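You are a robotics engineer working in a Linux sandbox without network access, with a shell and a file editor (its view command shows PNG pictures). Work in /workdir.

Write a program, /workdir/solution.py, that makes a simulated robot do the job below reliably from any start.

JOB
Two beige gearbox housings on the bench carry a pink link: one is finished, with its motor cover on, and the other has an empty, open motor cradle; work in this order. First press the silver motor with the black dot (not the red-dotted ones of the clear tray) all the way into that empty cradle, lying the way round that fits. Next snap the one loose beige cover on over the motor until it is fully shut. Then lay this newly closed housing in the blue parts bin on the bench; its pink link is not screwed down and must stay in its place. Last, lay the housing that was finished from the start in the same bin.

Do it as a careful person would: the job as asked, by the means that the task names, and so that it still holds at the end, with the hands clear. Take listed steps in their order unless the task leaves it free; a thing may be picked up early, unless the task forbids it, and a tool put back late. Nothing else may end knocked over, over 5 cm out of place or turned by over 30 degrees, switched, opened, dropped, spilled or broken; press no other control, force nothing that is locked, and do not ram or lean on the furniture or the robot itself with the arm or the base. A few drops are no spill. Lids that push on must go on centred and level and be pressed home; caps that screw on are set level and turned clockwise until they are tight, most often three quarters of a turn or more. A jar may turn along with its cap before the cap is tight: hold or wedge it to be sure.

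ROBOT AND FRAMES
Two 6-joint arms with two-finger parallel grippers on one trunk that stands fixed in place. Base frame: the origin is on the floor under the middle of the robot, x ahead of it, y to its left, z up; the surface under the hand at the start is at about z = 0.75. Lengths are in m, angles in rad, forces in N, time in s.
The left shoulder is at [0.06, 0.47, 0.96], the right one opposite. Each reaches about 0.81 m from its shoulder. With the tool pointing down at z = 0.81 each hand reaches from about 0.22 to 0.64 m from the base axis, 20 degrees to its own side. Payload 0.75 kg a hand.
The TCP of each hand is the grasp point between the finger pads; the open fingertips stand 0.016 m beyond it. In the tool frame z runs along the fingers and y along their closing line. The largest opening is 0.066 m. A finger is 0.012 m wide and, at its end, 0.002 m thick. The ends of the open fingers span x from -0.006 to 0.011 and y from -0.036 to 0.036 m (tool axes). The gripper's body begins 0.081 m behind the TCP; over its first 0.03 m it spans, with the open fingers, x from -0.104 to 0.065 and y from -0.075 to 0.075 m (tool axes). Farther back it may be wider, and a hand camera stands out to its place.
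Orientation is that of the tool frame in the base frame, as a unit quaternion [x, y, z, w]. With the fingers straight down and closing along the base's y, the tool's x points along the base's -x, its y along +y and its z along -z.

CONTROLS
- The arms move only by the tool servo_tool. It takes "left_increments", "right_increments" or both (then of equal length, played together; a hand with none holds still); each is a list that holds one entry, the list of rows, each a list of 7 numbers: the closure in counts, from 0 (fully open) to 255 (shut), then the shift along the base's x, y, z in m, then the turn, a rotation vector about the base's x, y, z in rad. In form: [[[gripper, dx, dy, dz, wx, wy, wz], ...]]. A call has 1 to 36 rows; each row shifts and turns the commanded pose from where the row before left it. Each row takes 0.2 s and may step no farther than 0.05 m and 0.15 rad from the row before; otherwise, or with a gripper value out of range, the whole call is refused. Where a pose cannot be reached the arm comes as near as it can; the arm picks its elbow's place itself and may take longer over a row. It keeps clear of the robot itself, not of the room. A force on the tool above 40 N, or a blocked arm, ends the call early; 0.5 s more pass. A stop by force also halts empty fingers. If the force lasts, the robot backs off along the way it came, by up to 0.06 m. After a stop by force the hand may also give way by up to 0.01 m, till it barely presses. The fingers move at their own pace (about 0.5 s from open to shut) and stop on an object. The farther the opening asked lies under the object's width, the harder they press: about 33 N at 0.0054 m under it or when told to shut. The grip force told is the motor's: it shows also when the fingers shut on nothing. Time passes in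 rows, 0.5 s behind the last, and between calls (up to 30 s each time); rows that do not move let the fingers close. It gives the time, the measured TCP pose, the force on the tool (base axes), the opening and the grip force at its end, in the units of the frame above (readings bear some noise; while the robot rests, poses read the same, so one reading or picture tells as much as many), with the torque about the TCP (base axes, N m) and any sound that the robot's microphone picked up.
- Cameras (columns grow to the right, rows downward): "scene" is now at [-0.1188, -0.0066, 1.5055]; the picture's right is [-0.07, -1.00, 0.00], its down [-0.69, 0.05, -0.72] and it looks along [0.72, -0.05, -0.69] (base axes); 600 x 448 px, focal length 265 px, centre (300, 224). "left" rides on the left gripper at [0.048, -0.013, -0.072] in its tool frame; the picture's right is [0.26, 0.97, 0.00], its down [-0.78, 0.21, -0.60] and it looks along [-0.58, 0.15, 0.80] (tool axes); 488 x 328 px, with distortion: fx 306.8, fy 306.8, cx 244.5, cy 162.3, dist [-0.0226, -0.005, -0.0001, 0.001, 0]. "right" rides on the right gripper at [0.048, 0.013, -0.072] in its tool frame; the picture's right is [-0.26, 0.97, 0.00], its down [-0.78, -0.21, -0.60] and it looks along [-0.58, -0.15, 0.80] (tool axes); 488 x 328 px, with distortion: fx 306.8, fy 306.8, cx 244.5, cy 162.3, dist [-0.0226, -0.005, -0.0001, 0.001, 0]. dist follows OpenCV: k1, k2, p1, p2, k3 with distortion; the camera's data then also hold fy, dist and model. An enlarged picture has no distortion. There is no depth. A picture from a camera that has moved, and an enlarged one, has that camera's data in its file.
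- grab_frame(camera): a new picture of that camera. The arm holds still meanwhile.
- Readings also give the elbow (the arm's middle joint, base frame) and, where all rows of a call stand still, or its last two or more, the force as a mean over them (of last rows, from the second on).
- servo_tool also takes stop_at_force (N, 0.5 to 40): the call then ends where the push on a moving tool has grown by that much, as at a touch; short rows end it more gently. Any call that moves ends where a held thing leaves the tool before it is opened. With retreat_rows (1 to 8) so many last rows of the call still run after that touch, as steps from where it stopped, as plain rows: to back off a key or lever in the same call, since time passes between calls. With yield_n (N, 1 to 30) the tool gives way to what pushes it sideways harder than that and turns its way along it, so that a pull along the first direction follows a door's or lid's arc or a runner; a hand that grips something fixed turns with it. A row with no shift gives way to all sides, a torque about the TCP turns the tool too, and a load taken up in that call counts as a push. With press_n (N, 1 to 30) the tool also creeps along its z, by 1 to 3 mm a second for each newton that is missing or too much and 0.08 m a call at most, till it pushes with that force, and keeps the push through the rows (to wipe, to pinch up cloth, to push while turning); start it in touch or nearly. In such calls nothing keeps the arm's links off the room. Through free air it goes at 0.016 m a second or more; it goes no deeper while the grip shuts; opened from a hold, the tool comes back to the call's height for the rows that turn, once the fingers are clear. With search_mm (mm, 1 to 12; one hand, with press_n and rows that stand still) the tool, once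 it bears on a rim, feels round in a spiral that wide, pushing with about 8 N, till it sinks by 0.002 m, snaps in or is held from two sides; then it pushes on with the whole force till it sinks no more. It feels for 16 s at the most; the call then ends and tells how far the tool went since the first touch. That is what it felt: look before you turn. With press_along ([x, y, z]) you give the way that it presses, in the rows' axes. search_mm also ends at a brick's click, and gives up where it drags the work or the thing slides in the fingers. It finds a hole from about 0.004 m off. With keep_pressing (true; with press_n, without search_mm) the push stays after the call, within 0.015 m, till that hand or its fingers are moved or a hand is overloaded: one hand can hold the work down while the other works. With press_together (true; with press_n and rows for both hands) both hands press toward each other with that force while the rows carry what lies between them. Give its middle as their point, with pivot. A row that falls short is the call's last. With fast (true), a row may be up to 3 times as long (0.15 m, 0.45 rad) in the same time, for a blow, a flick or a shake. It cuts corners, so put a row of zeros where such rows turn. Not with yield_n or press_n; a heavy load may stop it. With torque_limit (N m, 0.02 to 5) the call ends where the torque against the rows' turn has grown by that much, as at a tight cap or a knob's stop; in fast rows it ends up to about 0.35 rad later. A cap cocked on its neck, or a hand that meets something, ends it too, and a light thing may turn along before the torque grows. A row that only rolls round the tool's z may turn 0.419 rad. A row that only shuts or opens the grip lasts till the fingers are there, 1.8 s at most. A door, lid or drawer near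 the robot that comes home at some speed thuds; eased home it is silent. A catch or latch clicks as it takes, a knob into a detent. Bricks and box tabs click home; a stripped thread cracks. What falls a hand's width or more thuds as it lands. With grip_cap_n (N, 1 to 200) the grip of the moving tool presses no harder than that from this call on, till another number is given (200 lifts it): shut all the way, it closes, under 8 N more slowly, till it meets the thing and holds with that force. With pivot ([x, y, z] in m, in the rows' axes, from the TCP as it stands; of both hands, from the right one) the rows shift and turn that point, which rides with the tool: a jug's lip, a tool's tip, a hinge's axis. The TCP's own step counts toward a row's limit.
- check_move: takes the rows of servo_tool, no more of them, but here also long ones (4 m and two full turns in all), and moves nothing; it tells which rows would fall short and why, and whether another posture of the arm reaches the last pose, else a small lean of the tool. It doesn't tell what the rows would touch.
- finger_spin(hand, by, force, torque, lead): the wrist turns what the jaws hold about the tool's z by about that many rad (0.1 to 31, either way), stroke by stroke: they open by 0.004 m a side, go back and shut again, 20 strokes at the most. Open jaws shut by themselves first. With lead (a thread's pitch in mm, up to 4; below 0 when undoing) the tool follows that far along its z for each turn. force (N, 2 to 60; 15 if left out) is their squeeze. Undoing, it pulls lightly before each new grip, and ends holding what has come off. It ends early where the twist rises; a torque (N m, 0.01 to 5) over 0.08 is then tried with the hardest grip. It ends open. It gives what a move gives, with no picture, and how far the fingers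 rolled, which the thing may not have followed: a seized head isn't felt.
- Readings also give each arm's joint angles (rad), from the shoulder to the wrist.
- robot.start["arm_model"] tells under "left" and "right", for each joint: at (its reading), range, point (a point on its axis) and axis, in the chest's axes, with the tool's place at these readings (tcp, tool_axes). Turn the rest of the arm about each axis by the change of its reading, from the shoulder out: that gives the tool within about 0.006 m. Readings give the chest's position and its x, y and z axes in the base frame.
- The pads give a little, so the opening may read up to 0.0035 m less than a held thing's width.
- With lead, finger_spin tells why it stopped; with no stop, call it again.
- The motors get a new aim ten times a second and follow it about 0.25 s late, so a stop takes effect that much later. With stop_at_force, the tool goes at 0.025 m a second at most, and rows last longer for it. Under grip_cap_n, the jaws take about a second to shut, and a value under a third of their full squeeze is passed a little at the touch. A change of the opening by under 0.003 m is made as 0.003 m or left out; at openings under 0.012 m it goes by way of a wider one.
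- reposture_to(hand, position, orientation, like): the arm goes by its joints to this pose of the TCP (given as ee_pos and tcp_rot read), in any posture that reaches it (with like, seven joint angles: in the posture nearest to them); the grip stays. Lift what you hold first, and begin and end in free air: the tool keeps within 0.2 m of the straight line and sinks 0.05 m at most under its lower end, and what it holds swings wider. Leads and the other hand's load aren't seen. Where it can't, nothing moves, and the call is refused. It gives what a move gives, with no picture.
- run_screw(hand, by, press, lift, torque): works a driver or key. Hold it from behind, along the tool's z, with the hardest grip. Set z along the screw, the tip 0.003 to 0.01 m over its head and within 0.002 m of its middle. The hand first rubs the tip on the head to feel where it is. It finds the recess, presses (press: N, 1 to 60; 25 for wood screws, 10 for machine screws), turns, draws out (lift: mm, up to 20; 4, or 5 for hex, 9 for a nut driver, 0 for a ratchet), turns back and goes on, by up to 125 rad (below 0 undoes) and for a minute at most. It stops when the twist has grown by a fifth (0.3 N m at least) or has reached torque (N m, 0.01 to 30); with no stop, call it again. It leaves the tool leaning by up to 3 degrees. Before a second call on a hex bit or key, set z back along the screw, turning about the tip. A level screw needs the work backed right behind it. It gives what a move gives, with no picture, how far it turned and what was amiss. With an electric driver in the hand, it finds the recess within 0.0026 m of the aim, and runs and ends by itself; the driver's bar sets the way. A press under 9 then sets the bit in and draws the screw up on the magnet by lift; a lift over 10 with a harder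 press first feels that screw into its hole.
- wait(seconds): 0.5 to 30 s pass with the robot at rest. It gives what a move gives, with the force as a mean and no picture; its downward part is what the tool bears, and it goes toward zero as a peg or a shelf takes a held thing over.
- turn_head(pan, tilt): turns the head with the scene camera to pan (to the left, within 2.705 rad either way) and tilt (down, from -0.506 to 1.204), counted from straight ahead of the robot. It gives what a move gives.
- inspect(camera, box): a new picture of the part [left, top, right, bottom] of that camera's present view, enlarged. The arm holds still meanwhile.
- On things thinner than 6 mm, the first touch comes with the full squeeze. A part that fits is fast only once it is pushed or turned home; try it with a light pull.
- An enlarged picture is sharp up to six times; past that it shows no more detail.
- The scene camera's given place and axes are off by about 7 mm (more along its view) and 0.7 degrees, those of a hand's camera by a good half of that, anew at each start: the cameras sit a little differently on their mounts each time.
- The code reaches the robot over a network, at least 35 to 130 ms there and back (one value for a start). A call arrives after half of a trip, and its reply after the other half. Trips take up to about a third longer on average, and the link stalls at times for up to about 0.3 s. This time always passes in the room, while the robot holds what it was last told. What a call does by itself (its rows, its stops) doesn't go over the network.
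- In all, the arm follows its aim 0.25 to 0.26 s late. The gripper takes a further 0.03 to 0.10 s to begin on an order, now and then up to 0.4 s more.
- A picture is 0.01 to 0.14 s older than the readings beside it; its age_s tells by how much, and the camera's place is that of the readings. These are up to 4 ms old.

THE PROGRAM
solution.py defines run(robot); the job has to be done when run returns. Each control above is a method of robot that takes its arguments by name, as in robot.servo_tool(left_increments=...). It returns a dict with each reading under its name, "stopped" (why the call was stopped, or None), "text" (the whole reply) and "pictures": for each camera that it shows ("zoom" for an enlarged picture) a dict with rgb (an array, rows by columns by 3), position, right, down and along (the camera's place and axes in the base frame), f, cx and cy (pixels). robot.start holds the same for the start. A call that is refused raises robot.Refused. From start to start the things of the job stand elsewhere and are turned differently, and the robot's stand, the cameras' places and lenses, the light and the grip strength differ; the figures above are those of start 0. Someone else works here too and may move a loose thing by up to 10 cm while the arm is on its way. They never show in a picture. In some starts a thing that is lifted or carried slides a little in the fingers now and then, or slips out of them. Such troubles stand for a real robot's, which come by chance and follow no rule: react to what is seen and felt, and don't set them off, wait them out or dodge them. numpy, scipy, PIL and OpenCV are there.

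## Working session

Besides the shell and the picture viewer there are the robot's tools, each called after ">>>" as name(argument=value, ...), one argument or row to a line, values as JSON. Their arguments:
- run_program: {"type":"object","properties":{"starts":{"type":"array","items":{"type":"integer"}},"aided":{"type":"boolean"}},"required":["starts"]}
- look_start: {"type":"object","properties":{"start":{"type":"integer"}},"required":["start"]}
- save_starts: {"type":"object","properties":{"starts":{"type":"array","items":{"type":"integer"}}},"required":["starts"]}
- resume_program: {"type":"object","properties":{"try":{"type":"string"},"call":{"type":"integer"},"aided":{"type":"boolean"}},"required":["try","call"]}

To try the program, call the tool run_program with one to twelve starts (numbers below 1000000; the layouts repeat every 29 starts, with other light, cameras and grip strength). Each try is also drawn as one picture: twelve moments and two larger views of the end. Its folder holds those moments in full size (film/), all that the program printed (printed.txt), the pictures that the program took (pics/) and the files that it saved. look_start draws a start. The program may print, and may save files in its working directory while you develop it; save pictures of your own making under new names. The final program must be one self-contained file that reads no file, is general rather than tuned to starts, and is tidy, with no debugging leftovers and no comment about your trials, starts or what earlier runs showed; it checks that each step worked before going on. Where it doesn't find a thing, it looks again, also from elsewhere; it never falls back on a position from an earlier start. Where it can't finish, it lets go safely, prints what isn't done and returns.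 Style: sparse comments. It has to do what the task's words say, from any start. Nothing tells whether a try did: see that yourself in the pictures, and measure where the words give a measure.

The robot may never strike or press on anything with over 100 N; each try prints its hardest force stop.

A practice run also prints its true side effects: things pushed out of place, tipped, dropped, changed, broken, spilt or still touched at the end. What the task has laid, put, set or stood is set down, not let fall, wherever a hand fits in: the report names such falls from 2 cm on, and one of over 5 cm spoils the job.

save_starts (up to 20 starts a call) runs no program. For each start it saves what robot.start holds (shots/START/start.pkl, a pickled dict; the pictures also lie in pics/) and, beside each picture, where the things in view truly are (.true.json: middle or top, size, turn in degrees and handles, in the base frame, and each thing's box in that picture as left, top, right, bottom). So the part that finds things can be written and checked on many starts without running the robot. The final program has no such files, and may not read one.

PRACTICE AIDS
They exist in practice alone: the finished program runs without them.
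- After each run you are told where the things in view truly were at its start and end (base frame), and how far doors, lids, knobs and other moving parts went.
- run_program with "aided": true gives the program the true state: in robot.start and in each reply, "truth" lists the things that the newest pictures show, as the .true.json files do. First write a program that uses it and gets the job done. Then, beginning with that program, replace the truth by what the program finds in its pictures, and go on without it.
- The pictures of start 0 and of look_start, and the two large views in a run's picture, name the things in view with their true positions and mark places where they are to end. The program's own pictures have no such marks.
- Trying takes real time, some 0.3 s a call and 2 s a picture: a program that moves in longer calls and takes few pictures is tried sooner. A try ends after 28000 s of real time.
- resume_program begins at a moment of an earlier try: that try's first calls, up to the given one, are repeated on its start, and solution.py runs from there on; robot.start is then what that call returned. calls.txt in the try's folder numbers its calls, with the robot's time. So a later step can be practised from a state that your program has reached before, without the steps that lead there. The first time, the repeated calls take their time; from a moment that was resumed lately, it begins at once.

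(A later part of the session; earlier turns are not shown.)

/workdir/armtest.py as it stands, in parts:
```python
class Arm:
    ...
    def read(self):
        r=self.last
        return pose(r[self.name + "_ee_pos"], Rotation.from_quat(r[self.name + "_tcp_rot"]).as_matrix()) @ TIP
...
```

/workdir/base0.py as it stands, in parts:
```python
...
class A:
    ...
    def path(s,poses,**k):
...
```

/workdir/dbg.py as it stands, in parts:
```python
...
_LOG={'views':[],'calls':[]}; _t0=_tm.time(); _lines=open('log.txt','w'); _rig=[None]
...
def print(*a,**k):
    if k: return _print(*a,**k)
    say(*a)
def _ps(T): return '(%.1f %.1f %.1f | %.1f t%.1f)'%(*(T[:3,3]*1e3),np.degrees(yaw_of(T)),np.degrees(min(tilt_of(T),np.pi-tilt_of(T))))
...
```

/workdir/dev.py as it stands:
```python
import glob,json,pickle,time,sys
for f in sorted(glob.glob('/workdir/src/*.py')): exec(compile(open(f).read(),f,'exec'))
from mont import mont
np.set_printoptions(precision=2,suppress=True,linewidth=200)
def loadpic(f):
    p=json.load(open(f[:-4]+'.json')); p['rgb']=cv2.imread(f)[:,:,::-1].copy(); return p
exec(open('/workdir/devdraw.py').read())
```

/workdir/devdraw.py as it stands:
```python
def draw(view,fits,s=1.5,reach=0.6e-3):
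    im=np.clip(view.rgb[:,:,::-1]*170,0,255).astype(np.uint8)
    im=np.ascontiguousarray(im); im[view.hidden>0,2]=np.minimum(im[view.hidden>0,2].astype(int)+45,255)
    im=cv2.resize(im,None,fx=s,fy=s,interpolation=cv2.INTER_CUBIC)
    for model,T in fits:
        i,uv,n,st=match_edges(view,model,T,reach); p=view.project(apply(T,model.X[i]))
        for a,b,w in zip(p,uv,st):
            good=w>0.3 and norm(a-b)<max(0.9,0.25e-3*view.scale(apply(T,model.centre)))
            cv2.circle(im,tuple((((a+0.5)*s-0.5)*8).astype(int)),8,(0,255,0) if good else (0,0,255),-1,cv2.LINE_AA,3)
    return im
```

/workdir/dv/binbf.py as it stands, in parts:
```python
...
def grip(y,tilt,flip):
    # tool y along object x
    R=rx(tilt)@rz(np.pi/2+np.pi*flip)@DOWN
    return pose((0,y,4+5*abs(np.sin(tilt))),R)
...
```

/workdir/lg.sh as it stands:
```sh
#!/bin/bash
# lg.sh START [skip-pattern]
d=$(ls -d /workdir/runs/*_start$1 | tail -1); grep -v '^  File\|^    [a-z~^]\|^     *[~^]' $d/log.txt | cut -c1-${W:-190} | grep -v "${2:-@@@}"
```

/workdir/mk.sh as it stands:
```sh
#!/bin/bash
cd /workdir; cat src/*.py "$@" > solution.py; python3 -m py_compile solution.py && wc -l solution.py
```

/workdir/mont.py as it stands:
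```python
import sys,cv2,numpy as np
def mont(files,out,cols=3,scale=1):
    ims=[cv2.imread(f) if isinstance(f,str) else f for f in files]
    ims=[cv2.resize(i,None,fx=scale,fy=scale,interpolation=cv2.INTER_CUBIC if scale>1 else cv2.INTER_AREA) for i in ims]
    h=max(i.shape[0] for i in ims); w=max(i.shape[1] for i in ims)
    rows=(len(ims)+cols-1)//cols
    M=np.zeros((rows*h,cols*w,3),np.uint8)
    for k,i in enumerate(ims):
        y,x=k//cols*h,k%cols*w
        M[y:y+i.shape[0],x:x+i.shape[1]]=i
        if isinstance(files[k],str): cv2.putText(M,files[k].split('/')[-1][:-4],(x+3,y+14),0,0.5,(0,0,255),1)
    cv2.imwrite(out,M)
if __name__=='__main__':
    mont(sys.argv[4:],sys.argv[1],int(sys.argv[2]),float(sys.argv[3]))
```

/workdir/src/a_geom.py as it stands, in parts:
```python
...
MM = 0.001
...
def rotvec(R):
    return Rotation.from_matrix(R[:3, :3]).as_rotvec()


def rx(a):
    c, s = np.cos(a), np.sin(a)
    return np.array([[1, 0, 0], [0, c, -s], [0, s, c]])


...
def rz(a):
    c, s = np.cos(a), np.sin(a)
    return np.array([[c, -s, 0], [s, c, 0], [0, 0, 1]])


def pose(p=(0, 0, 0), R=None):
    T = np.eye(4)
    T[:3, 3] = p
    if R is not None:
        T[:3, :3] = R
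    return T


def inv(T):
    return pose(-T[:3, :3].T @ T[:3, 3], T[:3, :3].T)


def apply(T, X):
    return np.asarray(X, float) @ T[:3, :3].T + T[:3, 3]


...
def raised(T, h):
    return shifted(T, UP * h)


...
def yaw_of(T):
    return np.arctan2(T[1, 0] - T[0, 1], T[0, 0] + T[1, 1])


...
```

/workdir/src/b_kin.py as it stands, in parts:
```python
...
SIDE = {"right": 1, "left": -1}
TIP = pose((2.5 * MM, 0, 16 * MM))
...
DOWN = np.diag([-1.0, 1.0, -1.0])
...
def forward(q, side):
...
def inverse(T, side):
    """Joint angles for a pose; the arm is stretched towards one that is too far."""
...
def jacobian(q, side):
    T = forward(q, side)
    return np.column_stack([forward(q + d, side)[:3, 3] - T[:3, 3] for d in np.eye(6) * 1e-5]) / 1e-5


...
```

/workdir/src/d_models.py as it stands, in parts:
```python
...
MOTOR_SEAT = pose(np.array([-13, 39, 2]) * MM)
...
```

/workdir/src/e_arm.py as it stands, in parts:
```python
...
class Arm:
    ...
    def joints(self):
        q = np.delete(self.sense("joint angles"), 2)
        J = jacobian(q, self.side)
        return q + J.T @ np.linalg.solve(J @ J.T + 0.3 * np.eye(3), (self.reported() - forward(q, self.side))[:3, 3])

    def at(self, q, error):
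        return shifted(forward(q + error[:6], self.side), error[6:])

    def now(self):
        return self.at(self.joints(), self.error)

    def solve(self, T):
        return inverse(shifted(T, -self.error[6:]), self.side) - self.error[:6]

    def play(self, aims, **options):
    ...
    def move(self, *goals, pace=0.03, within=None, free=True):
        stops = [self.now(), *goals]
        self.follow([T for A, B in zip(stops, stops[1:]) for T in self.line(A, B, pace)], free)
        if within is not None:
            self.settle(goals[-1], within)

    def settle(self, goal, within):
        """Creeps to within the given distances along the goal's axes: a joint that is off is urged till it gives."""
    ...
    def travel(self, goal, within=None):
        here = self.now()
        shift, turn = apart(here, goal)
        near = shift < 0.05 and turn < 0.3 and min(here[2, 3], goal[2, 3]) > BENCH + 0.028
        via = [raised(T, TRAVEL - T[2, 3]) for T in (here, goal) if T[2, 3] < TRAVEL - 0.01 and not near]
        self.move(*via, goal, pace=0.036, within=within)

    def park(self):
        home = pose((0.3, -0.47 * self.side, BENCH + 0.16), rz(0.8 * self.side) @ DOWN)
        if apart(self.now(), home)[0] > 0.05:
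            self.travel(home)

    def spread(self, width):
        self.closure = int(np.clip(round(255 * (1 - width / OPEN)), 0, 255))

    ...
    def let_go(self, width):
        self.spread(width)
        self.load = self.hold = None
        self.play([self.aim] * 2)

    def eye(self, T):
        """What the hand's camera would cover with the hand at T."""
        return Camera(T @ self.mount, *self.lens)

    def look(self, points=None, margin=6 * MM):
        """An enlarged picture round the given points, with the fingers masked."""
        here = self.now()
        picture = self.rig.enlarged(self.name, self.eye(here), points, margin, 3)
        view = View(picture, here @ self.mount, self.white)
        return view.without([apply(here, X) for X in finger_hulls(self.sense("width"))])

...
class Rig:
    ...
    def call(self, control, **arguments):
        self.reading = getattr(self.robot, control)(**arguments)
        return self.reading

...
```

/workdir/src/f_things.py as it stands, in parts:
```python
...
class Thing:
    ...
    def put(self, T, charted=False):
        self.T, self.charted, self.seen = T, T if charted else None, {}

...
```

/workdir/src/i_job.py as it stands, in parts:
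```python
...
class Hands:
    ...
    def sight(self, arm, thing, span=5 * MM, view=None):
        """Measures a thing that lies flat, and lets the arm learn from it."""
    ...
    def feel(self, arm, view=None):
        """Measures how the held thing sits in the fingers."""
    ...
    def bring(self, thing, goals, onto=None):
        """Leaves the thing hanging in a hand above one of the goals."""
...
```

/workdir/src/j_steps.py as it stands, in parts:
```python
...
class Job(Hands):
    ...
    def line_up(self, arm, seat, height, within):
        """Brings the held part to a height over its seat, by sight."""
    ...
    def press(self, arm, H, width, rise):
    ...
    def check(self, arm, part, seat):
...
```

View /workdir/v/a.png

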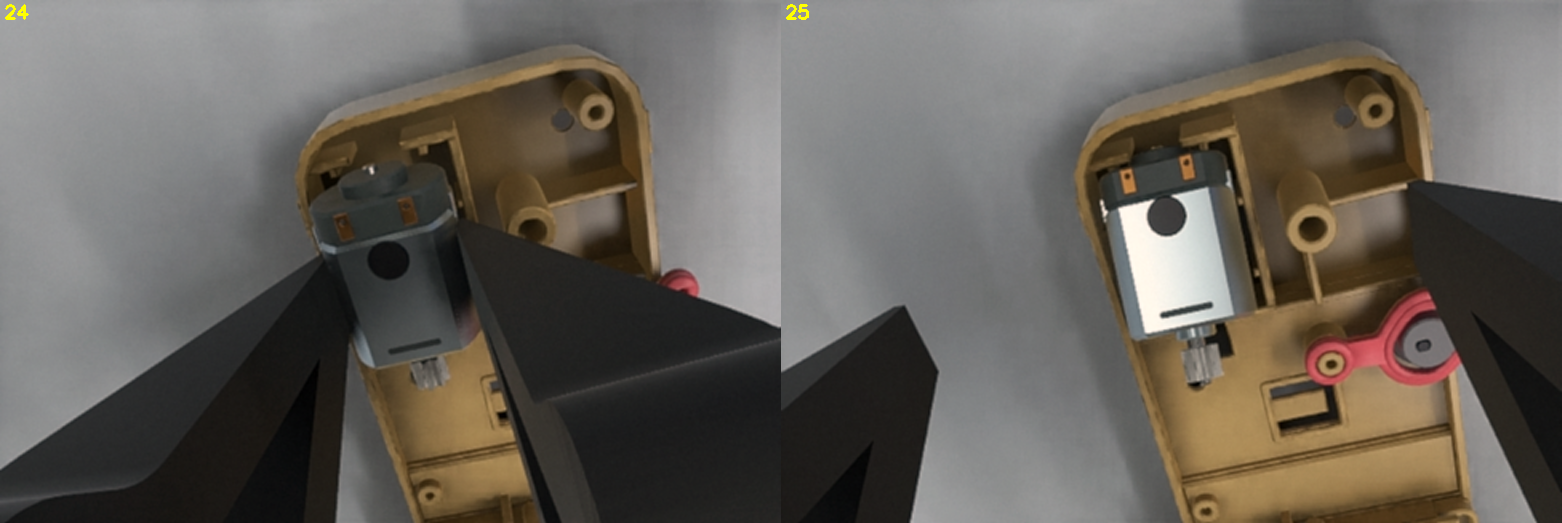

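```bash
cd /workdir && cat > exp6.py <<'EOF'

def _measure(self,arm,seat,tag):
    part=arm.load
    view=arm.look(apply(arm.now()@inv(arm.hold),part.model.hull),22*MM)
    self.feel(arm,view); goal=self.sight(arm,self.fresh,3*MM,view)@seat
    off=inv(goal)@arm.now()@inv(arm.hold)
    print('   ',tag,(off[:3,3]/MM).round(2),np.degrees(rotvec(off)).round(1),'housing',_ps(self.fresh.T),'hold',np.degrees(rotvec(arm.hold@inv(arm.grip.G))).round(1),'v',len(_LOG['views'])-1)
    return goal,off
def _probe(self):
    part,seat=self.motor,MOTOR_SEAT
    arm,_=self.bring(part,[self.fresh.T@seat],self.fresh)
    W=np.array([0.3,0.8,0.6])*MM
    for y in (0.9,1.5,0.3,-0.4):
        S=seat@pose((0,y*MM,0))
        self.line_up(arm,S,11.5*MM,np.array([0.8,0.25,0.8])*MM)
        goal,_=_measure(self,arm,seat,'top %.1f'%y)
        for h in (10.2,9,8):
            arm.settle(goal@pose((0,y*MM,h*MM))@arm.hold,W)
            goal,off=_measure(self,arm,seat,'h %.1f'%h)
            if abs(rotvec(off)[0])>0.04: break
        else: break
    else: raise SystemError('no entry')
    for d in (0.9,0.9,0.9,-0.9,-0.9,-0.9,-0.9):
        arm.settle(goal@pose((0,off[1,3]+d*MM,7.5*MM))@arm.hold,W)
        goal,off=_measure(self,arm,seat,'d %.1f'%d)
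    T,H=arm.now()@inv(arm.hold),arm.now()
    arm.let_go(arm.grip.release); part.put(T)
    arm.move(raised(H,0.022),pace=0.01,within=3*MM); arm.spread(0.06)
    arm.move(raised(H,0.025)@pose((0.008,0,0)))
    off=self.check(arm,part,seat)
    S=self.fresh.T@seat@pose((0,0,15*MM))
    self.press(arm,pose(S[:3,3],rz(yaw_of(H[:3,:3]@DOWN))@DOWN),6*MM,off[2,3]+1*MM)
    arm.spread(0.06); arm.move(raised(H,0.025)@pose((0.008,0,0)))
    self.check(arm,part,seat); self.loose.remove(part)
Job.seat_motor=_probe
EOF
./mk.sh dbg.py exp6.py
```

```text
1475 solution.py
```

>>> run_program(
  starts=[1,3],
)

```text
start 1: the program ran to its end; ended at 198 s after 176 calls; force stops 0; side effects: suspect motor is still touched; picture: runs/024_start1/film.png
truly, at the start (base frame, m): black-dotted motor middle [0.249, -0.078, 0.757], turned 157.0 degrees; motor cradle of the housing with a loose link top [0.349, -0.103, 0.752], turned 1.0 degrees; housing with a loose link middle [0.366, -0.139, 0.761], turned 1.0 degrees; pin bin top [0.52, -0.01, 0.754], turned 90.0 degrees; closed motor housing middle [0.316, 0.22, 0.761], turned -80.0 degrees; motor cover middle [0.37, 0.1, 0.756], turned 90.0 degrees; crank link middle [0.335, 0.209, 0.767], turned -80.0 degrees; washer-head screw middle [0.332, 0.219, 0.766], turned -80.0 degrees; motor cover middle [0.357, 0.23, 0.767], turned -80.0 degrees; toy motor middle [0.349, 0.241, 0.759], turned -80.0 degrees; pin bin middle [0.52, -0.01, 0.787], turned 90.0 degrees; bare housing middle [0.511, 0.246, 0.761], turned 81.0 degrees; crank link middle [0.379, -0.122, 0.767], turned 1.0 degrees; reject dish middle [0.49, -0.165, 0.762], turned 90.0 degrees; marker pen middle [0.56, -0.17, 0.759], turned 102.0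 degrees; screw tray middle [0.565, 0.375, 0.758], turned 93.0 degrees
truly, at the end (base frame, m): black-dotted motor middle [0.351, -0.108, 0.768], turned 1.0 degrees; motor cradle of the housing with a loose link top [0.35, -0.113, 0.752], turned 1.0 degrees; housing with a loose link middle [0.366, -0.148, 0.761], turned 1.0 degrees; pin bin top [0.52, -0.01, 0.754], turned 90.0 degrees; closed motor housing middle [0.316, 0.22, 0.761], turned -80.0 degrees; pin bin middle [0.52, -0.01, 0.787], turned 90.0 degrees; motor cover middle [0.37, 0.1, 0.756], turned 90.0 degrees; bare housing middle [0.509, 0.497, 0.761], turned 94.0 degrees; toy motor middle [0.349, 0.241, 0.759], turned -80.0 degrees; motor cover middle [0.357, 0.23, 0.767], turned -80.0 degrees; washer-head screw middle [0.332, 0.219, 0.766], turned -80.0 degrees; bare housing middle [0.514, 0.565, 0.761], turned 87.0 degrees; crank link middle [0.335, 0.209, 0.767], turned -80.0 degrees; screw tray middle [0.565, 0.375, 0.758], turned 93.0 degrees; parts scale middle [0.545, -0.37, 0.759], turned 90.0 degrees; bare housing middle [0.511, 0.246, 0.761], turned 81.0 degrees
EXC SystemError: holding

start 3: the program ran to its end; ended at 305 s after 329 calls; force stops 0; side effects: housing is still touched; suspect motor is still touched; picture: runs/024_start3/film.png
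truly, at the start (base frame, m): black-dotted motor middle [0.428, -0.084, 0.757], turned -148.0 degrees; motor cradle of the housing with a loose link top [0.339, -0.127, 0.752], turned -11.0 degrees; housing with a loose link middle [0.348, -0.165, 0.761], turned -11.0 degrees; pin bin top [0.57, -0.06, 0.754], turned 90.0 degrees; closed motor housing middle [0.292, 0.073, 0.761], turned 27.0 degrees; motor cover middle [0.27, 0.109, 0.767], turned 27.0 degrees; washer-head screw middle [0.288, 0.089, 0.766], turned 27.0 degrees; crank link middle [0.296, 0.094, 0.767], turned 27.0 degrees; toy motor middle [0.261, 0.098, 0.759], turned 27.0 degrees; crank link middle [0.364, -0.152, 0.767], turned -11.0 degrees; motor cover middle [0.42, 0.05, 0.756], turned 90.0 degrees; reject dish middle [0.54, -0.215, 0.762], turned 90.0 degrees; pin bin middle [0.57, -0.06, 0.787], turned 90.0 degrees; bare housing middle [0.561, 0.196, 0.761], turned 81.0 degrees; marker pen middle [0.61, -0.22, 0.759], turned 102.0 degrees
truly, at the end (base frame, m): black-dotted motor middle [0.33, -0.135, 0.769], turned -11.0 degrees; motor cradle of the housing with a loose link top [0.328, -0.138, 0.752], turned -10.0 degrees; housing with a loose link middle [0.337, -0.176, 0.761], turned -10.0 degrees; closed motor housing middle [0.292, 0.073, 0.761], turned 27.0 degrees; crank link middle [0.353, -0.162, 0.767], turned -10.0 degrees; motor cover middle [0.42, 0.05, 0.756], turned 90.0 degrees; washer-head screw middle [0.288, 0.089, 0.766], turned 27.0 degrees; crank link middle [0.296, 0.094, 0.767], turned 27.0 degrees; reject dish middle [0.54, -0.215, 0.762], turned 90.0 degrees; toy motor middle [0.261, 0.098, 0.759], turned 27.0 degrees; motor cover middle [0.27, 0.109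, 0.767], turned 27.0 degrees; pin bin middle [0.57, -0.06, 0.787], turned 90.0 degrees; marker pen middle [0.61, -0.22, 0.759], turned 102.0 degrees; bare housing middle [0.559, 0.448, 0.761], turned 94.0 degrees; bare housing middle [0.564, 0.515, 0.761], turned 87.0 degrees; screw tray middle [0.615, 0.325, 0.758], turned 93.0 degrees
truly, parts that move: parts scale tare button slides from 0 (shut) to 2 (open) mm: -0 at the start, -0 to -0 on the way, -0 at the end
EXC SystemError: holding
```

```bash
cd /workdir && for s in 1 3; do ./lg.sh $s 'identify\|sight\|true_up\|feel\| off ' | head -70; done
```

```text
  73.1 route motor right cost 1.1 tilt 7 lean 0.0 w20 -> (350.1 -89.8 752.1 | 2.1 t0.0) last=True 
  81.7 take TROUBLE the motor is not where it was v20 MOTOR 0.24/280
  81.7 the motor is not where it was
  87.0 route motor right cost 0.8 tilt 0 lean 0.0 w20 -> (351.0 -90.0 752.0 | 1.1 t0.0) last=True 
 105.8 take motor width 0.0187 hold (0.2 0.0 4.9 | -131.4 t0.2) 
 124.0     top 0.9 [-0.06  0.62 12.34] [0.2 0.7 0.2] housing (365.0 -129.1 750.0 | 1.5 t0.0) hold [-0.5 -0.5  0.2] v 31
 135.0     h 10.2 [ 0.24  2.13 10.27] [2.2 0.4 0. ] housing (364.7 -130.2 750.1 | 1.6 t0.0) hold [-2.6 -0.6  0. ] v 32
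 149.1     h 9.0 [-0.65  6.63  9.59] [ 3.4 -0.1  0.3] housing (366.3 -135.5 750.1 | 1.7 t0.0) hold [-5.8 -0.6  0.1] v 33
 175.3     top 1.5 [-0.1   1.37 11.49] [ 0.4 -0.2 -0.4] housing (365.6 -135.4 749.9 | 1.7 t0.0) hold [-5.9 -0.2  0. ] v 37
 180.9     h 10.2 [-0.11  1.78 10.47] [ 2.  -0.2 -0.3] housing (366.1 -135.4 750.0 | 1.7 t0.0) hold [-7.6 -0.2  0.1] v 38
 197.4 the housing with the loose link is not where it was
 197.4 Traceback (most recent call last):
<run_path>.Trouble: the housing with the loose link is not where it was

During handling of the above exception, another exception occurred:

Traceback (most recent call last):
SystemError: holding

  70.1 detour motor right cost 9.5 tilt 14 lean -0.2 w20 -> (370.0 -50.0 750.0 | -120.0 t0.0) 
  70.1 route motor right cost 9.5 tilt 14 lean -0.2 w20 -> (370.0 -50.0 750.0 | -120.0 t0.0) last=False 
  95.7 take motor width 0.0187 hold (-0.7 -0.5 6.5 | -10.9 t18.2) 
 105.0 route motor right cost 0.8 tilt 0 lean 0.0 w20 -> (339.2 -127.1 752.2 | -10.8 t0.0) last=True 
 119.2 take motor width 0.0187 hold (-0.4 -0.5 6.3 | -1.4 t0.4) 
 143.9     top 0.9 [ 0.38  1.15 11.76] [-0.3  0.2 -0.2] housing (345.1 -167.8 750.2 | -10.7 t0.0) hold [ 0.2 -0.4  0.4] v 29
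 149.5     h 10.2 [ 1.    0.61 10.46] [-0.6  0.1  0.1] housing (345.0 -167.4 750.3 | -10.5 t0.0) hold [ 0.5 -0.2  0.4] v 30
 154.9     h 9.0 [-0.07  0.68  9.4 ] [2.2 0.2 0.7] housing (345.2 -166.9 749.8 | -11.1 t0.0) hold [-2.  -0.4  0.2] v 31
 168.7     h 8.0 [0.94 5.61 9.28] [7.8 0.  0.3] housing (343.1 -170.6 749.9 | -12.0 t0.0) hold [-9.6 -0.1  0.2] v 32
 216.7     top 1.5 [-0.1   1.49 11.71] [ 0.2 -1.1 -0.2] housing (341.0 -173.3 750.3 | -10.8 t0.0) hold [-13.    4.7   0.6] v 39
 220.0     h 10.2 [ 0.63  1.31 10.65] [-0.2 -0.6  0.2] housing (340.9 -173.3 749.9 | -10.9 t0.0) hold [-12.7   4.8   0.6] v 40
 225.4     h 9.0 [0.45 1.2  9.59] [-0.4 -0.6  0.3] housing (340.8 -172.8 749.9 | -10.8 t0.0) hold [-12.7   4.9   0.5] v 41
 230.8     h 8.0 [0.46 0.92 8.12] [ 5.2 -1.4 -0.3] housing (341.2 -171.7 750.1 | -10.8 t0.0) hold [-18.4   6.    0.8] v 42
 250.4     top 0.3 [ 0.25  0.23 11.65] [-0.1 -0.5 -0.2] housing (341.2 -168.2 750.1 | -11.3 t0.0) hold [-21.1   7.9   1.4] v 46
 252.2     h 10.2 [ 0.22  0.26 10.64] [-0.2 -0.5 -0.2] housing (341.3 -168.3 749.8 | -11.3 t0.0) hold [-21.2   7.9   1.4] v 47
 257.7     h 9.0 [0.35 0.26 9.45] [-0.  -0.4 -0.3] housing (341.1 -168.4 749.7 | -11.2 t0.0) hold [-21.3   8.    1.4] v 48
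 265.4     h 8.0 [0.4  0.32 8.15] [ 4.8 -1.2 -0.9] housing (341.3 -167.7 750.2 | -11.3 t0.0) hold [-26.3   8.7   2. ] v 49
 291.2     top -0.4 [ 0.32 -0.28 11.18] [-0.   0.1 -0.9] housing (338.5 -172.9 750.0 | -10.6 t0.0) hold [-27.6   9.6   2.5] v 54
 299.1     h 10.2 [ 1.07  2.16 10.39] [-1.4 -0.5 -0.7] housing (337.4 -175.0 749.9 | -10.4 t0.0) hold [-26.4   9.8   2.4] v 55
 304.6 the housing with the loose link is not where it was
 304.6 Traceback (most recent call last):
<run_path>.Trouble: the housing with the loose link is not where it was

During handling of the above exception, another exception occurred:

Traceback (most recent call last):
SystemError: holding
```

```bash
cd /workdir && python3 - <<'EOF'
s=open('exp6.py').read()
a=s.index("    arm,_=self.bring"); b=s.index("    T,H=arm.now()")
s=s[:a]+'''    R=rx(-0.14); at=lambda y,h: pose((0,y*MM,h*MM),R)
    arm,_=self.bring(part,[self.fresh.T@seat@at(0,0)],self.fresh)
    self.line_up(arm,seat@at(-3,0),13*MM,np.array([1,1,1])*MM)
    self.line_up(arm,seat@at(-2.5,0),9.6*MM,np.array([0.6,0.8,0.5])*MM)
    goal,off=_measure(self,arm,seat,'A')
    arm.settle(goal@at(1.5,9.6)@arm.hold,np.array([0.6,0.8,0.6])*MM)
    _measure(self,arm,seat,'B')
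    arm.move(goal@at(4.5,7)@arm.hold,pace=0.001,free=False)
    _measure(self,arm,seat,'C')
'''+s[b:]
open('exp6.py','w').write(s)
EOF
./mk.sh dbg.py exp6.py
```

```text
1469 solution.py
```

>>> run_program(
  starts=[1,3],
)

```text
start 1: the program ran to its end; ended at 277 s after 195 calls; force stops 0; side effects: none; picture: runs/025_start1/film.png
truly, at the start (base frame, m): black-dotted motor middle [0.249, -0.078, 0.757], turned 157.0 degrees; motor cradle of the housing with a loose link top [0.349, -0.103, 0.752], turned 1.0 degrees; housing with a loose link middle [0.366, -0.139, 0.761], turned 1.0 degrees; pin bin top [0.52, -0.01, 0.754], turned 90.0 degrees; closed motor housing middle [0.316, 0.22, 0.761], turned -80.0 degrees; motor cover middle [0.37, 0.1, 0.756], turned 90.0 degrees; crank link middle [0.335, 0.209, 0.767], turned -80.0 degrees; washer-head screw middle [0.332, 0.219, 0.766], turned -80.0 degrees; motor cover middle [0.357, 0.23, 0.767], turned -80.0 degrees; toy motor middle [0.349, 0.241, 0.759], turned -80.0 degrees; pin bin middle [0.52, -0.01, 0.787], turned 90.0 degrees; bare housing middle [0.511, 0.246, 0.761], turned 81.0 degrees; crank link middle [0.379, -0.122, 0.767], turned 1.0 degrees; reject dish middle [0.49, -0.165, 0.762], turned 90.0 degrees; marker pen middle [0.56, -0.17, 0.759], turned 102.0 degrees; screw tray middle [0.565, 0.375, 0.758], turned 93.0 degrees
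truly, at the end (base frame, m): black-dotted motor middle [0.337, -0.139, 0.764], turned 32.0 degrees; motor cradle of the housing with a loose link top [0.337, -0.138, 0.752], turned 30.0 degrees; housing with a loose link middle [0.368, -0.162, 0.761], turned 30.0 degrees; pin bin top [0.52, -0.01, 0.754], turned 90.0 degrees; closed motor housing middle [0.316, 0.22, 0.761], turned -80.0 degrees; motor cover middle [0.346, -0.128, 0.77], turned 30.0 degrees; crank link middle [0.372, -0.141, 0.767], turned 30.0 degrees; reject dish middle [0.49, -0.165, 0.762], turned 90.0 degrees; pin bin middle [0.52, -0.01, 0.787], turned 90.0 degrees; bare housing middle [0.509, 0.497, 0.761], turned 94.0 degrees; toy motor middle [0.349, 0.241, 0.759], turned -80.0 degrees; motor cover middle [0.357, 0.23, 0.767], turned -80.0 degrees; washer-head screw middle [0.332, 0.219, 0.766], turned -80.0 degrees; bare housing middle [0.514, 0.565, 0.761], turned 87.0 degrees; crank link middle [0.335, 0.209, 0.767], turned -80.0 degrees; parts scale middle [0.545, -0.37, 0.759], turned 90.0 degrees

start 3: the program ran to its end; ended at 186 s after 155 calls; force stops 0; side effects: suspect motor is still touched; picture: runs/025_start3/film.png
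truly, at the start (base frame, m): black-dotted motor middle [0.428, -0.084, 0.757], turned -148.0 degrees; motor cradle of the housing with a loose link top [0.339, -0.127, 0.752], turned -11.0 degrees; housing with a loose link middle [0.348, -0.165, 0.761], turned -11.0 degrees; pin bin top [0.57, -0.06, 0.754], turned 90.0 degrees; closed motor housing middle [0.292, 0.073, 0.761], turned 27.0 degrees; motor cover middle [0.27, 0.109, 0.767], turned 27.0 degrees; washer-head screw middle [0.288, 0.089, 0.766], turned 27.0 degrees; crank link middle [0.296, 0.094, 0.767], turned 27.0 degrees; toy motor middle [0.261, 0.098, 0.759], turned 27.0 degrees; crank link middle [0.364, -0.152, 0.767], turned -11.0 degrees; motor cover middle [0.42, 0.05, 0.756], turned 90.0 degrees; reject dish middle [0.54, -0.215, 0.762], turned 90.0 degrees; pin bin middle [0.57, -0.06, 0.787], turned 90.0 degrees; bare housing middle [0.561, 0.196, 0.761], turned 81.0 degrees; marker pen middle [0.61, -0.22, 0.759], turned 102.0 degrees
truly, at the end (base frame, m): black-dotted motor middle [0.337, -0.136, 0.77], turned -13.0 degrees; motor cradle of the housing with a loose link top [0.334, -0.138, 0.752], turned -12.0 degrees; housing with a loose link middle [0.342, -0.177, 0.761], turned -12.0 degrees; closed motor housing middle [0.292, 0.073, 0.761], turned 27.0 degrees; crank link middle [0.359, -0.163, 0.767], turned -9.0 degrees; motor cover middle [0.42, 0.05, 0.756], turned 90.0 degrees; washer-head screw middle [0.288, 0.089, 0.766], turned 27.0 degrees; crank link middle [0.296, 0.094, 0.767], turned 27.0 degrees; pin bin middle [0.57, -0.06, 0.787], turned 90.0 degrees; toy motor middle [0.261, 0.098, 0.759], turned 27.0 degrees; motor cover middle [0.27, 0.109, 0.767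], turned 27.0 degrees; marker pen middle [0.61, -0.22, 0.759], turned 102.0 degrees; bare housing middle [0.559, 0.448, 0.761], turned 94.0 degrees; bare housing middle [0.564, 0.515, 0.761], turned 87.0 degrees; toy motor middle [0.725, -0.168, 0.772], turned 92.0 degrees; screw tray middle [0.615, 0.325, 0.758], turned 93.0 degrees
truly, parts that move: parts scale tare button slides from 0 (shut) to 2 (open) mm: -0 at the start, -0 to -0 on the way, -0 at the end
EXC SystemError: holding
```

```bash
cd /workdir && for s in 1 3; do ./lg.sh $s 'identify\|sight\|true_up\|feel\|route\|detour' | head -70; done
```

```text
  91.4 take motor width 0.0187 hold (0.7 -1.3 6.6 | -92.1 t6.6) 
  98.0    off [ 0.3  -1.22 45.09] [-0.3 -0.2 -0.3]
 100.3    off [-1.02 -0.95  1.25] [0.2 0.5 0.1]
 100.3    off [-1.05 -1.93  4.52] [0.1 0.5 0.1]
 104.8    off [-0.19 -0.37 -0.69] [0.2 0.8 0.3]
 109.0    off [-0.23  0.31  0.88] [-0.1  0.2  0.5]
 113.8    off [ 0.1  -0.93  0.11] [-0.2  0.4  0.3]
 113.8     A [ 0.09 -3.37  9.92] [-8.1  0.5  0.3] housing (364.6 -129.3 749.9 | 1.9 t0.0) hold [-1.  -0.8  0.1] v 28
 121.8     B [-0.34  1.56  9.35] [0.3 0.5 0.9] housing (365.1 -128.9 749.9 | 1.7 t0.0) hold [-8.9 -1.2 -0.5] v 29
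 135.1     C [-0.72  2.25 11.43] [-5.7 -0.6 -0.4] housing (365.2 -126.1 750.2 | 1.5 t0.0) hold [-10.6  -0.8   0.1] v 30
 139.2    rests 0.71 [-0.57  2.19  6.24] [17.   2.7  1.6] v31 HOUSING_OPEN 0.86/265 MOTOR 0.71/320
 144.6    push 0 [ 0.08  0.64 -7.1 ] [-7.5, -9.58, 13.2] []
 145.9    push 3 [ 1.19  1.16 -7.23] [-4.81, -6.39, 17.75] []
 147.3    push 6 [ 1.46  1.37 -7.15] [0.59, 0.86, 20.91] []
 148.7    push 9 [ 1.45  1.57 -7.01] [2.78, 4.29, 23.83] []
 150.0    push 12 [ 1.42  1.56 -6.82] [5.98, 6.79, 29.05] []
 151.4    push 15 [ 1.56  1.68 -6.81] [5.51, 5.59, 32.01] []
 155.3    rests 0.72 [-0.6   2.26  6.29] [17.3  2.4  1.7] v32 HOUSING_OPEN 0.86/280 MOTOR 0.72/318
 178.0 take housing  width 0.0511 hold (0.1 -10.8 4.6 | -152.8 t0.2) 
 205.6 take cover width 0.0511 hold (-0.6 -8.0 6.6 | 26.5 t0.3) 
 246.1 take cover width 0.0511 hold (1.3 -7.4 6.3 | -20.5 t0.2) 
 249.4    off [ 2.97 -0.74 12.41] [-3.6 -0.5 -0.6]
 255.1    off [-0.28  0.37 -0.45] [-0.1  0.2  0. ]
 256.4    opened [-0.31  0.76  0.37]
 259.2    rests 0.85 [-1.09 -0.47  4.03] [ 2.4  2.1 -0.5] v43 HOUSING_OPEN 0.93/68 COVER 0.85/313
 264.9    push 0 [-0.61 -2.27 -5.11] [3.44, 3.85, 12.97] []
 266.3    push 3 [-0.73 -2.89 -4.87] [4.38, 5.31, 16.16] []
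 267.7    push 6 [-0.63 -2.69 -4.72] [2.89, 4.04, 19.16] []
 269.1    push 9 [-0.18 -3.2  -5.12] [0.93, 1.09, 21.5] []
 270.4    push 12 [-0.28 -3.09 -5.06] [0.78, 0.55, 24.5] []
 271.8    push 15 [-0.11 -3.03 -4.83] [1.52, 0.76, 29.35] []
 273.1    push 18 [ 0.37 -3.49 -4.68] [7.89, 8.87, 34.26] []
 276.9    rests 0.9 [-0.58 -1.33  3.22] [ 2.5  6.4 -0.4] v44 HOUSING_OPEN 0.94/68 COVER 0.90/313
  85.4 take TROUBLE the motor is not where it was v21 MOTOR 0.11/280
  85.4 the motor is not where it was
 115.5 take motor width 0.0187 hold (0.8 0.1 4.5 | 88.4 t13.9) 
 125.6    off [-3.07 -6.39 41.93] [ 1.2 -0.3 -0.6]
 128.0    off [ 0.97  0.49 -0.02] [ 0.9 -1.3  0.3]
 137.9    off [ 0.8  -0.09  0.53] [-0.  -1.4 -0.1]
 141.8    off [ 0.63 -0.06 -0.19] [ 0.4 -1.  -0.1]
 141.8    off [ 0.78 -1.    2.96] [ 0.3 -1.4 -0.2]
 149.1    off [2.07 1.84 0.21] [-1.2 -1.6 -0.6]
 156.7    off [-0.73  1.6   0.76] [-0.9 -1.7  0.7]
 161.6    off [-0.96  0.68  0.56] [-0.3 -1.1  0.4]
 164.1    off [ 0.66 -0.65 -0.28] [-1.2 -1.   0.1]
 170.3    off [-0.03  2.37  0.15] [-1.4 -1.2  0.5]
 185.6 the housing with the loose link is not where it was
 185.6 Traceback (most recent call last):
<run_path>.Trouble: the housing with the loose link is not where it was

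During handling of the above exception, another exception occurred:

Traceback (most recent call last):
SystemError: holding
```

```bash
cd /workdir && cat > cl.py <<'EOF'
import sys,pickle,glob,numpy as np
sys.path.insert(0,'/workdir')
from dev import *
np.set_printoptions(precision=1,suppress=True,linewidth=200,formatter={'float':lambda x:'%5.1f'%x})
run=sorted(glob.glob('/workdir/runs/*_start'+sys.argv[1]))[-1] if '_' not in sys.argv[1] else '/workdir/runs/'+sys.argv[1]
L=pickle.load(open(run+'/log.pkl','rb')); t0,t1=map(float,sys.argv[2:4]); R=rz(np.radians(float(sys.argv[4]))) if len(sys.argv)>4 else np.eye(3); ref=None
for n,(c,k,r,aims) in enumerate(L['calls']):
    if t0<=r['time']<=t1 and c=='servo_tool':
        nm='left' if 'left_increments' in k else 'right'; rows=k[nm+'_increments'][0]; side=SIDE[nm]
        T=pose(r[nm+'_ee_pos'],Rotation.from_quat(r[nm+'_tcp_rot']).as_matrix())@TIP; A=aims[nm=='left']
        q=np.delete(r[nm+'_joint angles'],2); J=jacobian(q,side); q=q+J.T@np.linalg.solve(J@J.T+0.3*np.eye(3),(T-forward(q,side))[:3,3])
        if ref is None: ref=T; q0=q; print(T[:3,3]*1e3,q*57.3)
        print('%.1f'%r['time'],'%2d'%len(rows),(T-ref)[:3,3]@R*1e3,'lag',(inverse(A,side)-q)[:5]*1e3,'mv',(q-q0)[:5]*1e3,'Fz%5.1f'%r[nm+'_force'][2],r['stopped'] or ''); q0=q
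EOF
python3 cl.py 1 113.7 135.2 2; python3 cl.py 3 141.7 157 -11
```

```text
[354.3 -109.2 766.4] [ 53.2  38.5  87.6  -6.6  57.3 144.1]
113.8  1 [  0.0   0.0   0.0] lag [ -3.0 -16.3  -9.2  10.3 -13.7] mv [  0.0   0.0   0.0   0.0   0.0] Fz -4.2 
114.9  1 [  0.3   4.4   2.1] lag [ -2.8  10.9 -11.8  10.2 -15.5] mv [  5.2  -0.0  -9.3   0.1   1.8] Fz  1.8 
115.7  1 [  0.0   5.5   2.3] lag [ -3.2  11.7 -10.0  10.1 -17.4] mv [  1.4   1.6  -3.3   0.1   1.9] Fz  3.4 
116.4  1 [  0.0   5.6   2.2] lag [ -4.7  14.2 -11.5  10.1 -17.3] mv [  0.1   0.1  -0.0   0.0  -0.1] Fz  5.2 
117.2  1 [  0.1   5.8   2.2] lag [ -4.7  16.2 -11.4  10.1 -17.5] mv [  0.0   0.4  -1.5   0.0   0.2] Fz  5.9 
118.0  1 [  0.2   6.0   2.1] lag [ -4.4  18.7  -7.2   8.2 -15.6] mv [ -0.3   0.1   0.2   1.9  -1.9] Fz  8.2 
118.7  1 [  0.2   6.0   2.0] lag [ -4.4  21.1  -6.9   8.2 -17.4] mv [  0.0   0.1  -0.3   0.0   1.8] Fz  9.0 
119.5  1 [  0.3   5.7   0.9] lag [ -4.5  20.4  -5.2  10.1 -17.5] mv [  0.1   3.2  -1.7  -1.9   0.1] Fz  9.9 
120.3  1 [  0.4   5.6   0.4] lag [ -4.4  22.5  -5.6  10.1 -15.7] mv [ -0.2   0.4   0.4  -0.0  -1.9] Fz  9.9 
121.0  1 [  0.6   6.1   0.3] lag [ -4.5  24.2  -6.5  10.2 -13.3] mv [  0.1   0.8   0.9  -0.0  -2.4] Fz  9.4 
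121.8  1 [  0.4   5.3  -0.8] lag [ -3.5  13.9   0.3  10.2  -6.5] mv [ -1.0  -0.1   5.2   0.0  -6.8] Fz  6.3 
129.7 36 [  2.1   8.3   1.3] lag [ 10.8  28.2 -61.6 -23.9  49.8] mv [ 30.8  44.5 -86.8 -65.1 108.0] Fz  4.9 
135.1 24 [  2.7   9.3   2.7] lag [ -3.3   0.9  -9.6   4.1 -17.0] mv [ 14.0  27.3 -52.0 -28.0  66.9] Fz  1.1 
[338.8 -122.2 769.2] [ 54.7  48.5  70.7  -7.0  82.5 -21.9]
141.8  1 [  0.0   0.0   0.0] lag [  5.0   4.2 -20.0  -7.6  -6.1] mv [  0.0   0.0   0.0   0.0   0.0] Fz  0.2 
142.9  1 [  2.0   0.1  -1.8] lag [  0.7  23.0 -34.2  -3.6  -0.1] mv [ -4.0   6.5  -5.3  -0.0  -2.0] Fz  4.0 
143.7  1 [  2.3   1.6  -3.5] lag [  1.5  11.8 -16.6  -4.7  -7.3] mv [ -1.9  13.7 -19.0   5.1  11.1] Fz  2.7 
144.4  1 [ -0.3  -1.8  -4.9] lag [  7.6 -22.6  -3.5  -8.4 -10.1] mv [  1.4  -1.2  11.7   3.7   2.9] Fz -5.4 
145.2  1 [ -0.5   0.6  -2.4] lag [  6.4 -19.8 -19.3  -8.5  -8.4] mv [  2.2  -5.3  -3.3   0.1  -1.8] Fz -7.2 
145.9  1 [ -0.2   1.4  -2.3] lag [  3.8  12.6 -11.7  -8.2  -8.2] mv [  1.3   0.2  -2.0  -0.3  -0.1] Fz  2.5 
146.7  1 [ -2.2  -2.5  -4.6] lag [  2.0   3.1 -12.1  -8.6  -7.2] mv [ -1.1  -0.3  13.8   0.4  -1.1] Fz  1.6 
147.4  1 [ -0.5   0.8  -2.2] lag [  3.6   2.8 -14.6  -8.6  -8.6] mv [ -0.2   0.3 -13.4  -0.0   1.4] Fz  0.5 
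148.2  1 [ -1.8  -2.4  -4.2] lag [  3.7   3.2 -11.2  -8.5  -8.2] mv [ -0.1  -0.4  12.3  -0.1  -0.4] Fz -0.4 
149.1  1 [ -0.8   0.2  -2.7] lag [  3.5   3.0 -18.2  -8.6  -8.3] mv [  0.1   0.2  -8.8   0.1   0.1] Fz  0.2 
149.9  1 [ -1.4  -9.7  -4.5] lag [  0.9 -25.9  -5.2  -5.6 -12.3] mv [ -8.8  -8.2  30.9   1.1  -0.0] Fz -5.3 
150.7  1 [ -1.7  -7.9  -3.7] lag [  0.3 -26.3 -20.6  -8.4 -13.1] mv [ -0.4  -2.1  -1.2   6.8  -3.1] Fz -6.1 
151.4  1 [ -0.4  -4.6  -1.8] lag [  1.2 -27.1 -13.4  -8.5 -15.2] mv [ -1.9  -1.7  -8.7   4.1  -1.9] Fz -7.0 
152.2  1 [ -3.2  -6.3  -3.4] lag [  6.8 -23.9 -13.5  -8.5  -5.4] mv [  4.1  -5.6  18.8   0.0 -13.8] Fz -7.6 
153.0  1 [ -2.8  -3.3  -2.2] lag [  6.2  14.5 -24.3 -10.4  -5.2] mv [  1.7  -0.0  -7.3   1.8  -0.2] Fz  3.7 
153.7  1 [ -2.8  -2.9  -2.7] lag [  4.7  14.8 -23.1 -10.4  -5.3] mv [  0.1   2.2  -2.7   0.1   0.1] Fz  3.4 
154.5  1 [ -2.3  -1.4  -1.4] lag [  4.2   4.7 -17.7  -8.7  -9.2] mv [  0.5   0.3  -6.9  -1.8   3.9] Fz  1.4 
155.2  1 [ -2.3  -1.3  -1.4] lag [  4.1  14.1 -12.0  -8.7  -9.2] mv [  0.1  -0.0  -0.1   0.0  -0.0] Fz  4.4 
156.0  1 [ -2.4  -1.9  -3.3] lag [  4.2  15.6 -17.1  -8.6  -2.3] mv [ -0.1   0.9   5.0  -0.1  -6.9] Fz  4.0 
156.7  1 [ -2.7  -2.6  -2.2] lag [  4.0 -18.6 -15.2  -8.5  -9.2] mv [  0.6  -0.7  -1.8  -0.2   7.0] Fz -6.0 
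```

```bash
cd /workdir && cat > exp5.py <<'EOF'

def run(robot):
    rig=Rig(robot); out=open('log.txt','w'); np.set_printoptions(precision=1,suppress=True,linewidth=250,formatter={'float':lambda x:'%5.1f'%x})
    arm,other=rig.arms; other.park()
    q=np.radians([54.7,43.5,70.7,-7.0,82.5,-21.9]); G=forward(q,1)
    arm.travel(raised(G,0.03)); arm.move(G); c0=arm.joints()+arm.lead[:,0]
    def go(c,n,tag):
        q=arm.joints(); t=rig.reading['time']; arm.play([forward(c,1)]*n); print(tag,'%.2f'%(rig.reading['time']-t),'lag',(c-arm.joints())[:5]*1e3,'mv',(arm.joints()-q)[:5]*1e3,file=out,flush=True)
    d=np.array([0,0.035,-0.035,0,0,0])
    for s in (1,-1,1,-1):
        go(c0+s*d,1,'step'); go(c0+s*d,1,'zero')
        q=arm.joints(); rig.call('wait',seconds=2); print('wait',(arm.joints()-q)[:5]*1e3,file=out)
        go(c0+s*d,4,'zer4')
    for k in range(14): go(c0-d+np.array([0,0.04+0.002*k,-0.012-0.003*k,0,0.001*k,0]),3,'ramp')
EOF
./mk.sh exp5.py
```

```text
1396 solution.py
```

>>> run_program(
  starts=[3],
)

```text
start 3: the program ran to its end; ended at 47 s after 33 calls; force stops 0; side effects: none; picture: runs/026_start3/film.png
truly, at the start (base frame, m): black-dotted motor middle [0.428, -0.084, 0.757], turned -148.0 degrees; motor cradle of the housing with a loose link top [0.339, -0.127, 0.752], turned -11.0 degrees; housing with a loose link middle [0.348, -0.165, 0.761], turned -11.0 degrees; pin bin top [0.57, -0.06, 0.754], turned 90.0 degrees; closed motor housing middle [0.292, 0.073, 0.761], turned 27.0 degrees; motor cover middle [0.27, 0.109, 0.767], turned 27.0 degrees; washer-head screw middle [0.288, 0.089, 0.766], turned 27.0 degrees; crank link middle [0.296, 0.094, 0.767], turned 27.0 degrees; toy motor middle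 [0.261, 0.098, 0.759], turned 27.0 degrees; crank link middle [0.364, -0.152, 0.767], turned -11.0 degrees; motor cover middle [0.42, 0.05, 0.756], turned 90.0 degrees; reject dish middle [0.54, -0.215, 0.762], turned 90.0 degrees; pin bin middle [0.57, -0.06, 0.787], turned 90.0 degrees; bare housing middle [0.561, 0.196, 0.761], turned 81.0 degrees; marker pen middle [0.61, -0.22, 0.759], turned 102.0 degrees
truly, at the end (base frame, m): black-dotted motor middle [0.428, -0.084, 0.757], turned -148.0 degrees; motor cradle of the housing with a loose link top [0.339, -0.127, 0.752], turned -11.0 degrees; housing with a loose link middle [0.348, -0.165, 0.761], turned -11.0 degrees; closed motor housing middle [0.292, 0.073, 0.761], turned 27.0 degrees; crank link middle [0.364, -0.152, 0.767], turned -11.0 degrees; motor cover middle [0.42, 0.05, 0.756], turned 90.0 degrees; washer-head screw middle [0.288, 0.089, 0.766], turned 27.0 degrees; crank link middle [0.296, 0.094, 0.767], turned 27.0 degrees; reject dish middle [0.54, -0.215, 0.762], turned 90.0 degrees; pin bin middle [0.57, -0.06, 0.787], turned 90.0 degrees; toy motor middle [0.261, 0.098, 0.759], turned 27.0 degrees; motor cover middle [0.27, 0.109, 0.767], turned 27.0 degrees; bare housing middle [0.559, 0.448, 0.761], turned 94.0 degrees; bare housing middle [0.564, 0.515, 0.761], turned 87.0 degrees; bare housing middle [0.561, 0.196, 0.761], turned 81.0 degrees; toy motor middle [0.725, -0.168, 0.772], turned 92.0 degrees
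```

```bash
cd /workdir && W=250 ./lg.sh 3
```

```text
step 0.70 lag [  3.6  14.0 -23.5  -9.3  -5.3] mv [  0.2  13.8 -24.5  -1.0  -4.3]
zero 0.80 lag [  3.6  10.4 -19.4  -9.3  -5.6] mv [  0.0   3.5  -4.0  -0.0   0.2]
wait [ -0.3   0.1  -1.1  -0.1  -0.2]
zer4 1.40 lag [  3.9  10.1 -16.6  -9.1  -5.5] mv [ -0.0   0.3  -1.7   0.0   0.1]
step 0.80 lag [  4.0 -31.6  -0.4  -9.1  -7.6] mv [ -0.1 -28.3  53.8  -0.0   2.1]
zero 0.80 lag [  4.0 -31.5  -0.3  -9.1  -9.5] mv [ -0.0  -0.1  -0.1  -0.0   1.9]
wait [ -0.0  -2.0   1.8  -0.0  -0.1]
zer4 1.40 lag [  4.0 -29.3  -2.1  -9.1  -9.5] mv [  0.0  -0.2   0.0   0.0   0.1]
step 0.70 lag [  3.8  12.1 -18.4  -9.2  -9.4] mv [  0.2  28.6 -53.7   0.1  -0.1]
zero 0.80 lag [  3.8   9.6 -16.1  -9.2  -9.4] mv [  0.0   2.6  -2.3  -0.0  -0.0]
wait [ -0.2   0.7  -1.3  -0.0   0.2]
zer4 1.40 lag [  4.0   8.7 -14.7  -9.1  -9.5] mv [ -0.0   0.1  -0.1  -0.0  -0.1]
step 0.70 lag [  4.2 -35.0   6.2  -9.0  -9.7] mv [ -0.1 -26.3  49.1  -0.1   0.2]
zero 0.80 lag [  4.0 -32.8   3.4  -9.1  -9.6] mv [  0.2  -2.2   2.9   0.1  -0.0]
wait [ -0.2  -1.3   1.7   0.9   0.9]
zer4 1.40 lag [  4.0 -30.3   1.2 -10.1 -10.5] mv [  0.1  -1.2   0.5   0.1  -0.0]
ramp 1.10 lag [  3.9   7.0  -7.8 -10.2 -10.6] mv [  0.1   2.7  -3.1   0.0   0.1]
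ramp 1.20 lag [  3.9   9.2 -10.5 -10.1 -11.5] mv [  0.0  -0.2  -0.3  -0.0   1.8]
ramp 1.20 lag [  4.2   7.6  -9.1 -10.0 -10.4] mv [ -0.3   3.6  -4.3  -0.2  -0.1]
ramp 1.10 lag [  4.0   6.3  -7.3 -10.1 -11.4] mv [  0.2   3.3  -4.8   0.1   2.0]
ramp 1.20 lag [  4.0   8.0  -8.7 -10.1 -10.5] mv [  0.0   0.3  -1.7   0.0   0.1]
ramp 1.10 lag [  4.1   9.8 -11.8 -10.1  -9.5] mv [ -0.0   0.2   0.1   0.0  -0.0]
ramp 1.20 lag [  4.1  10.1 -12.7 -10.1  -8.6] mv [ -0.0   1.6  -2.1  -0.0   0.1]
ramp 1.10 lag [  3.9   8.6 -12.3 -10.1  -9.5] mv [  0.2   3.6  -3.4   0.0   1.9]
ramp 1.20 lag [  4.2   5.6  -8.3 -10.0  -9.6] mv [ -0.3   5.0  -7.0  -0.1   1.1]
ramp 1.10 lag [  4.2   7.2  -9.5 -10.0 -10.5] mv [ -0.0   0.4  -1.8   0.0   1.9]
ramp 1.20 lag [  4.2   6.1  -5.5 -10.0 -13.5] mv [ -0.0   3.0  -7.0   0.0   4.0]
ramp 1.10 lag [  4.2   7.7  -7.0 -10.0 -12.6] mv [ -0.0   0.5  -1.6   0.0   0.1]
ramp 1.30 lag [  4.0   5.9  -6.9 -10.1 -11.7] mv [  0.2   3.7  -3.1   0.1   0.1]
ramp 1.10 lag [  3.9   6.3  -6.5 -10.1 -13.6] mv [  0.1   1.6  -3.3   0.0   2.9]
```

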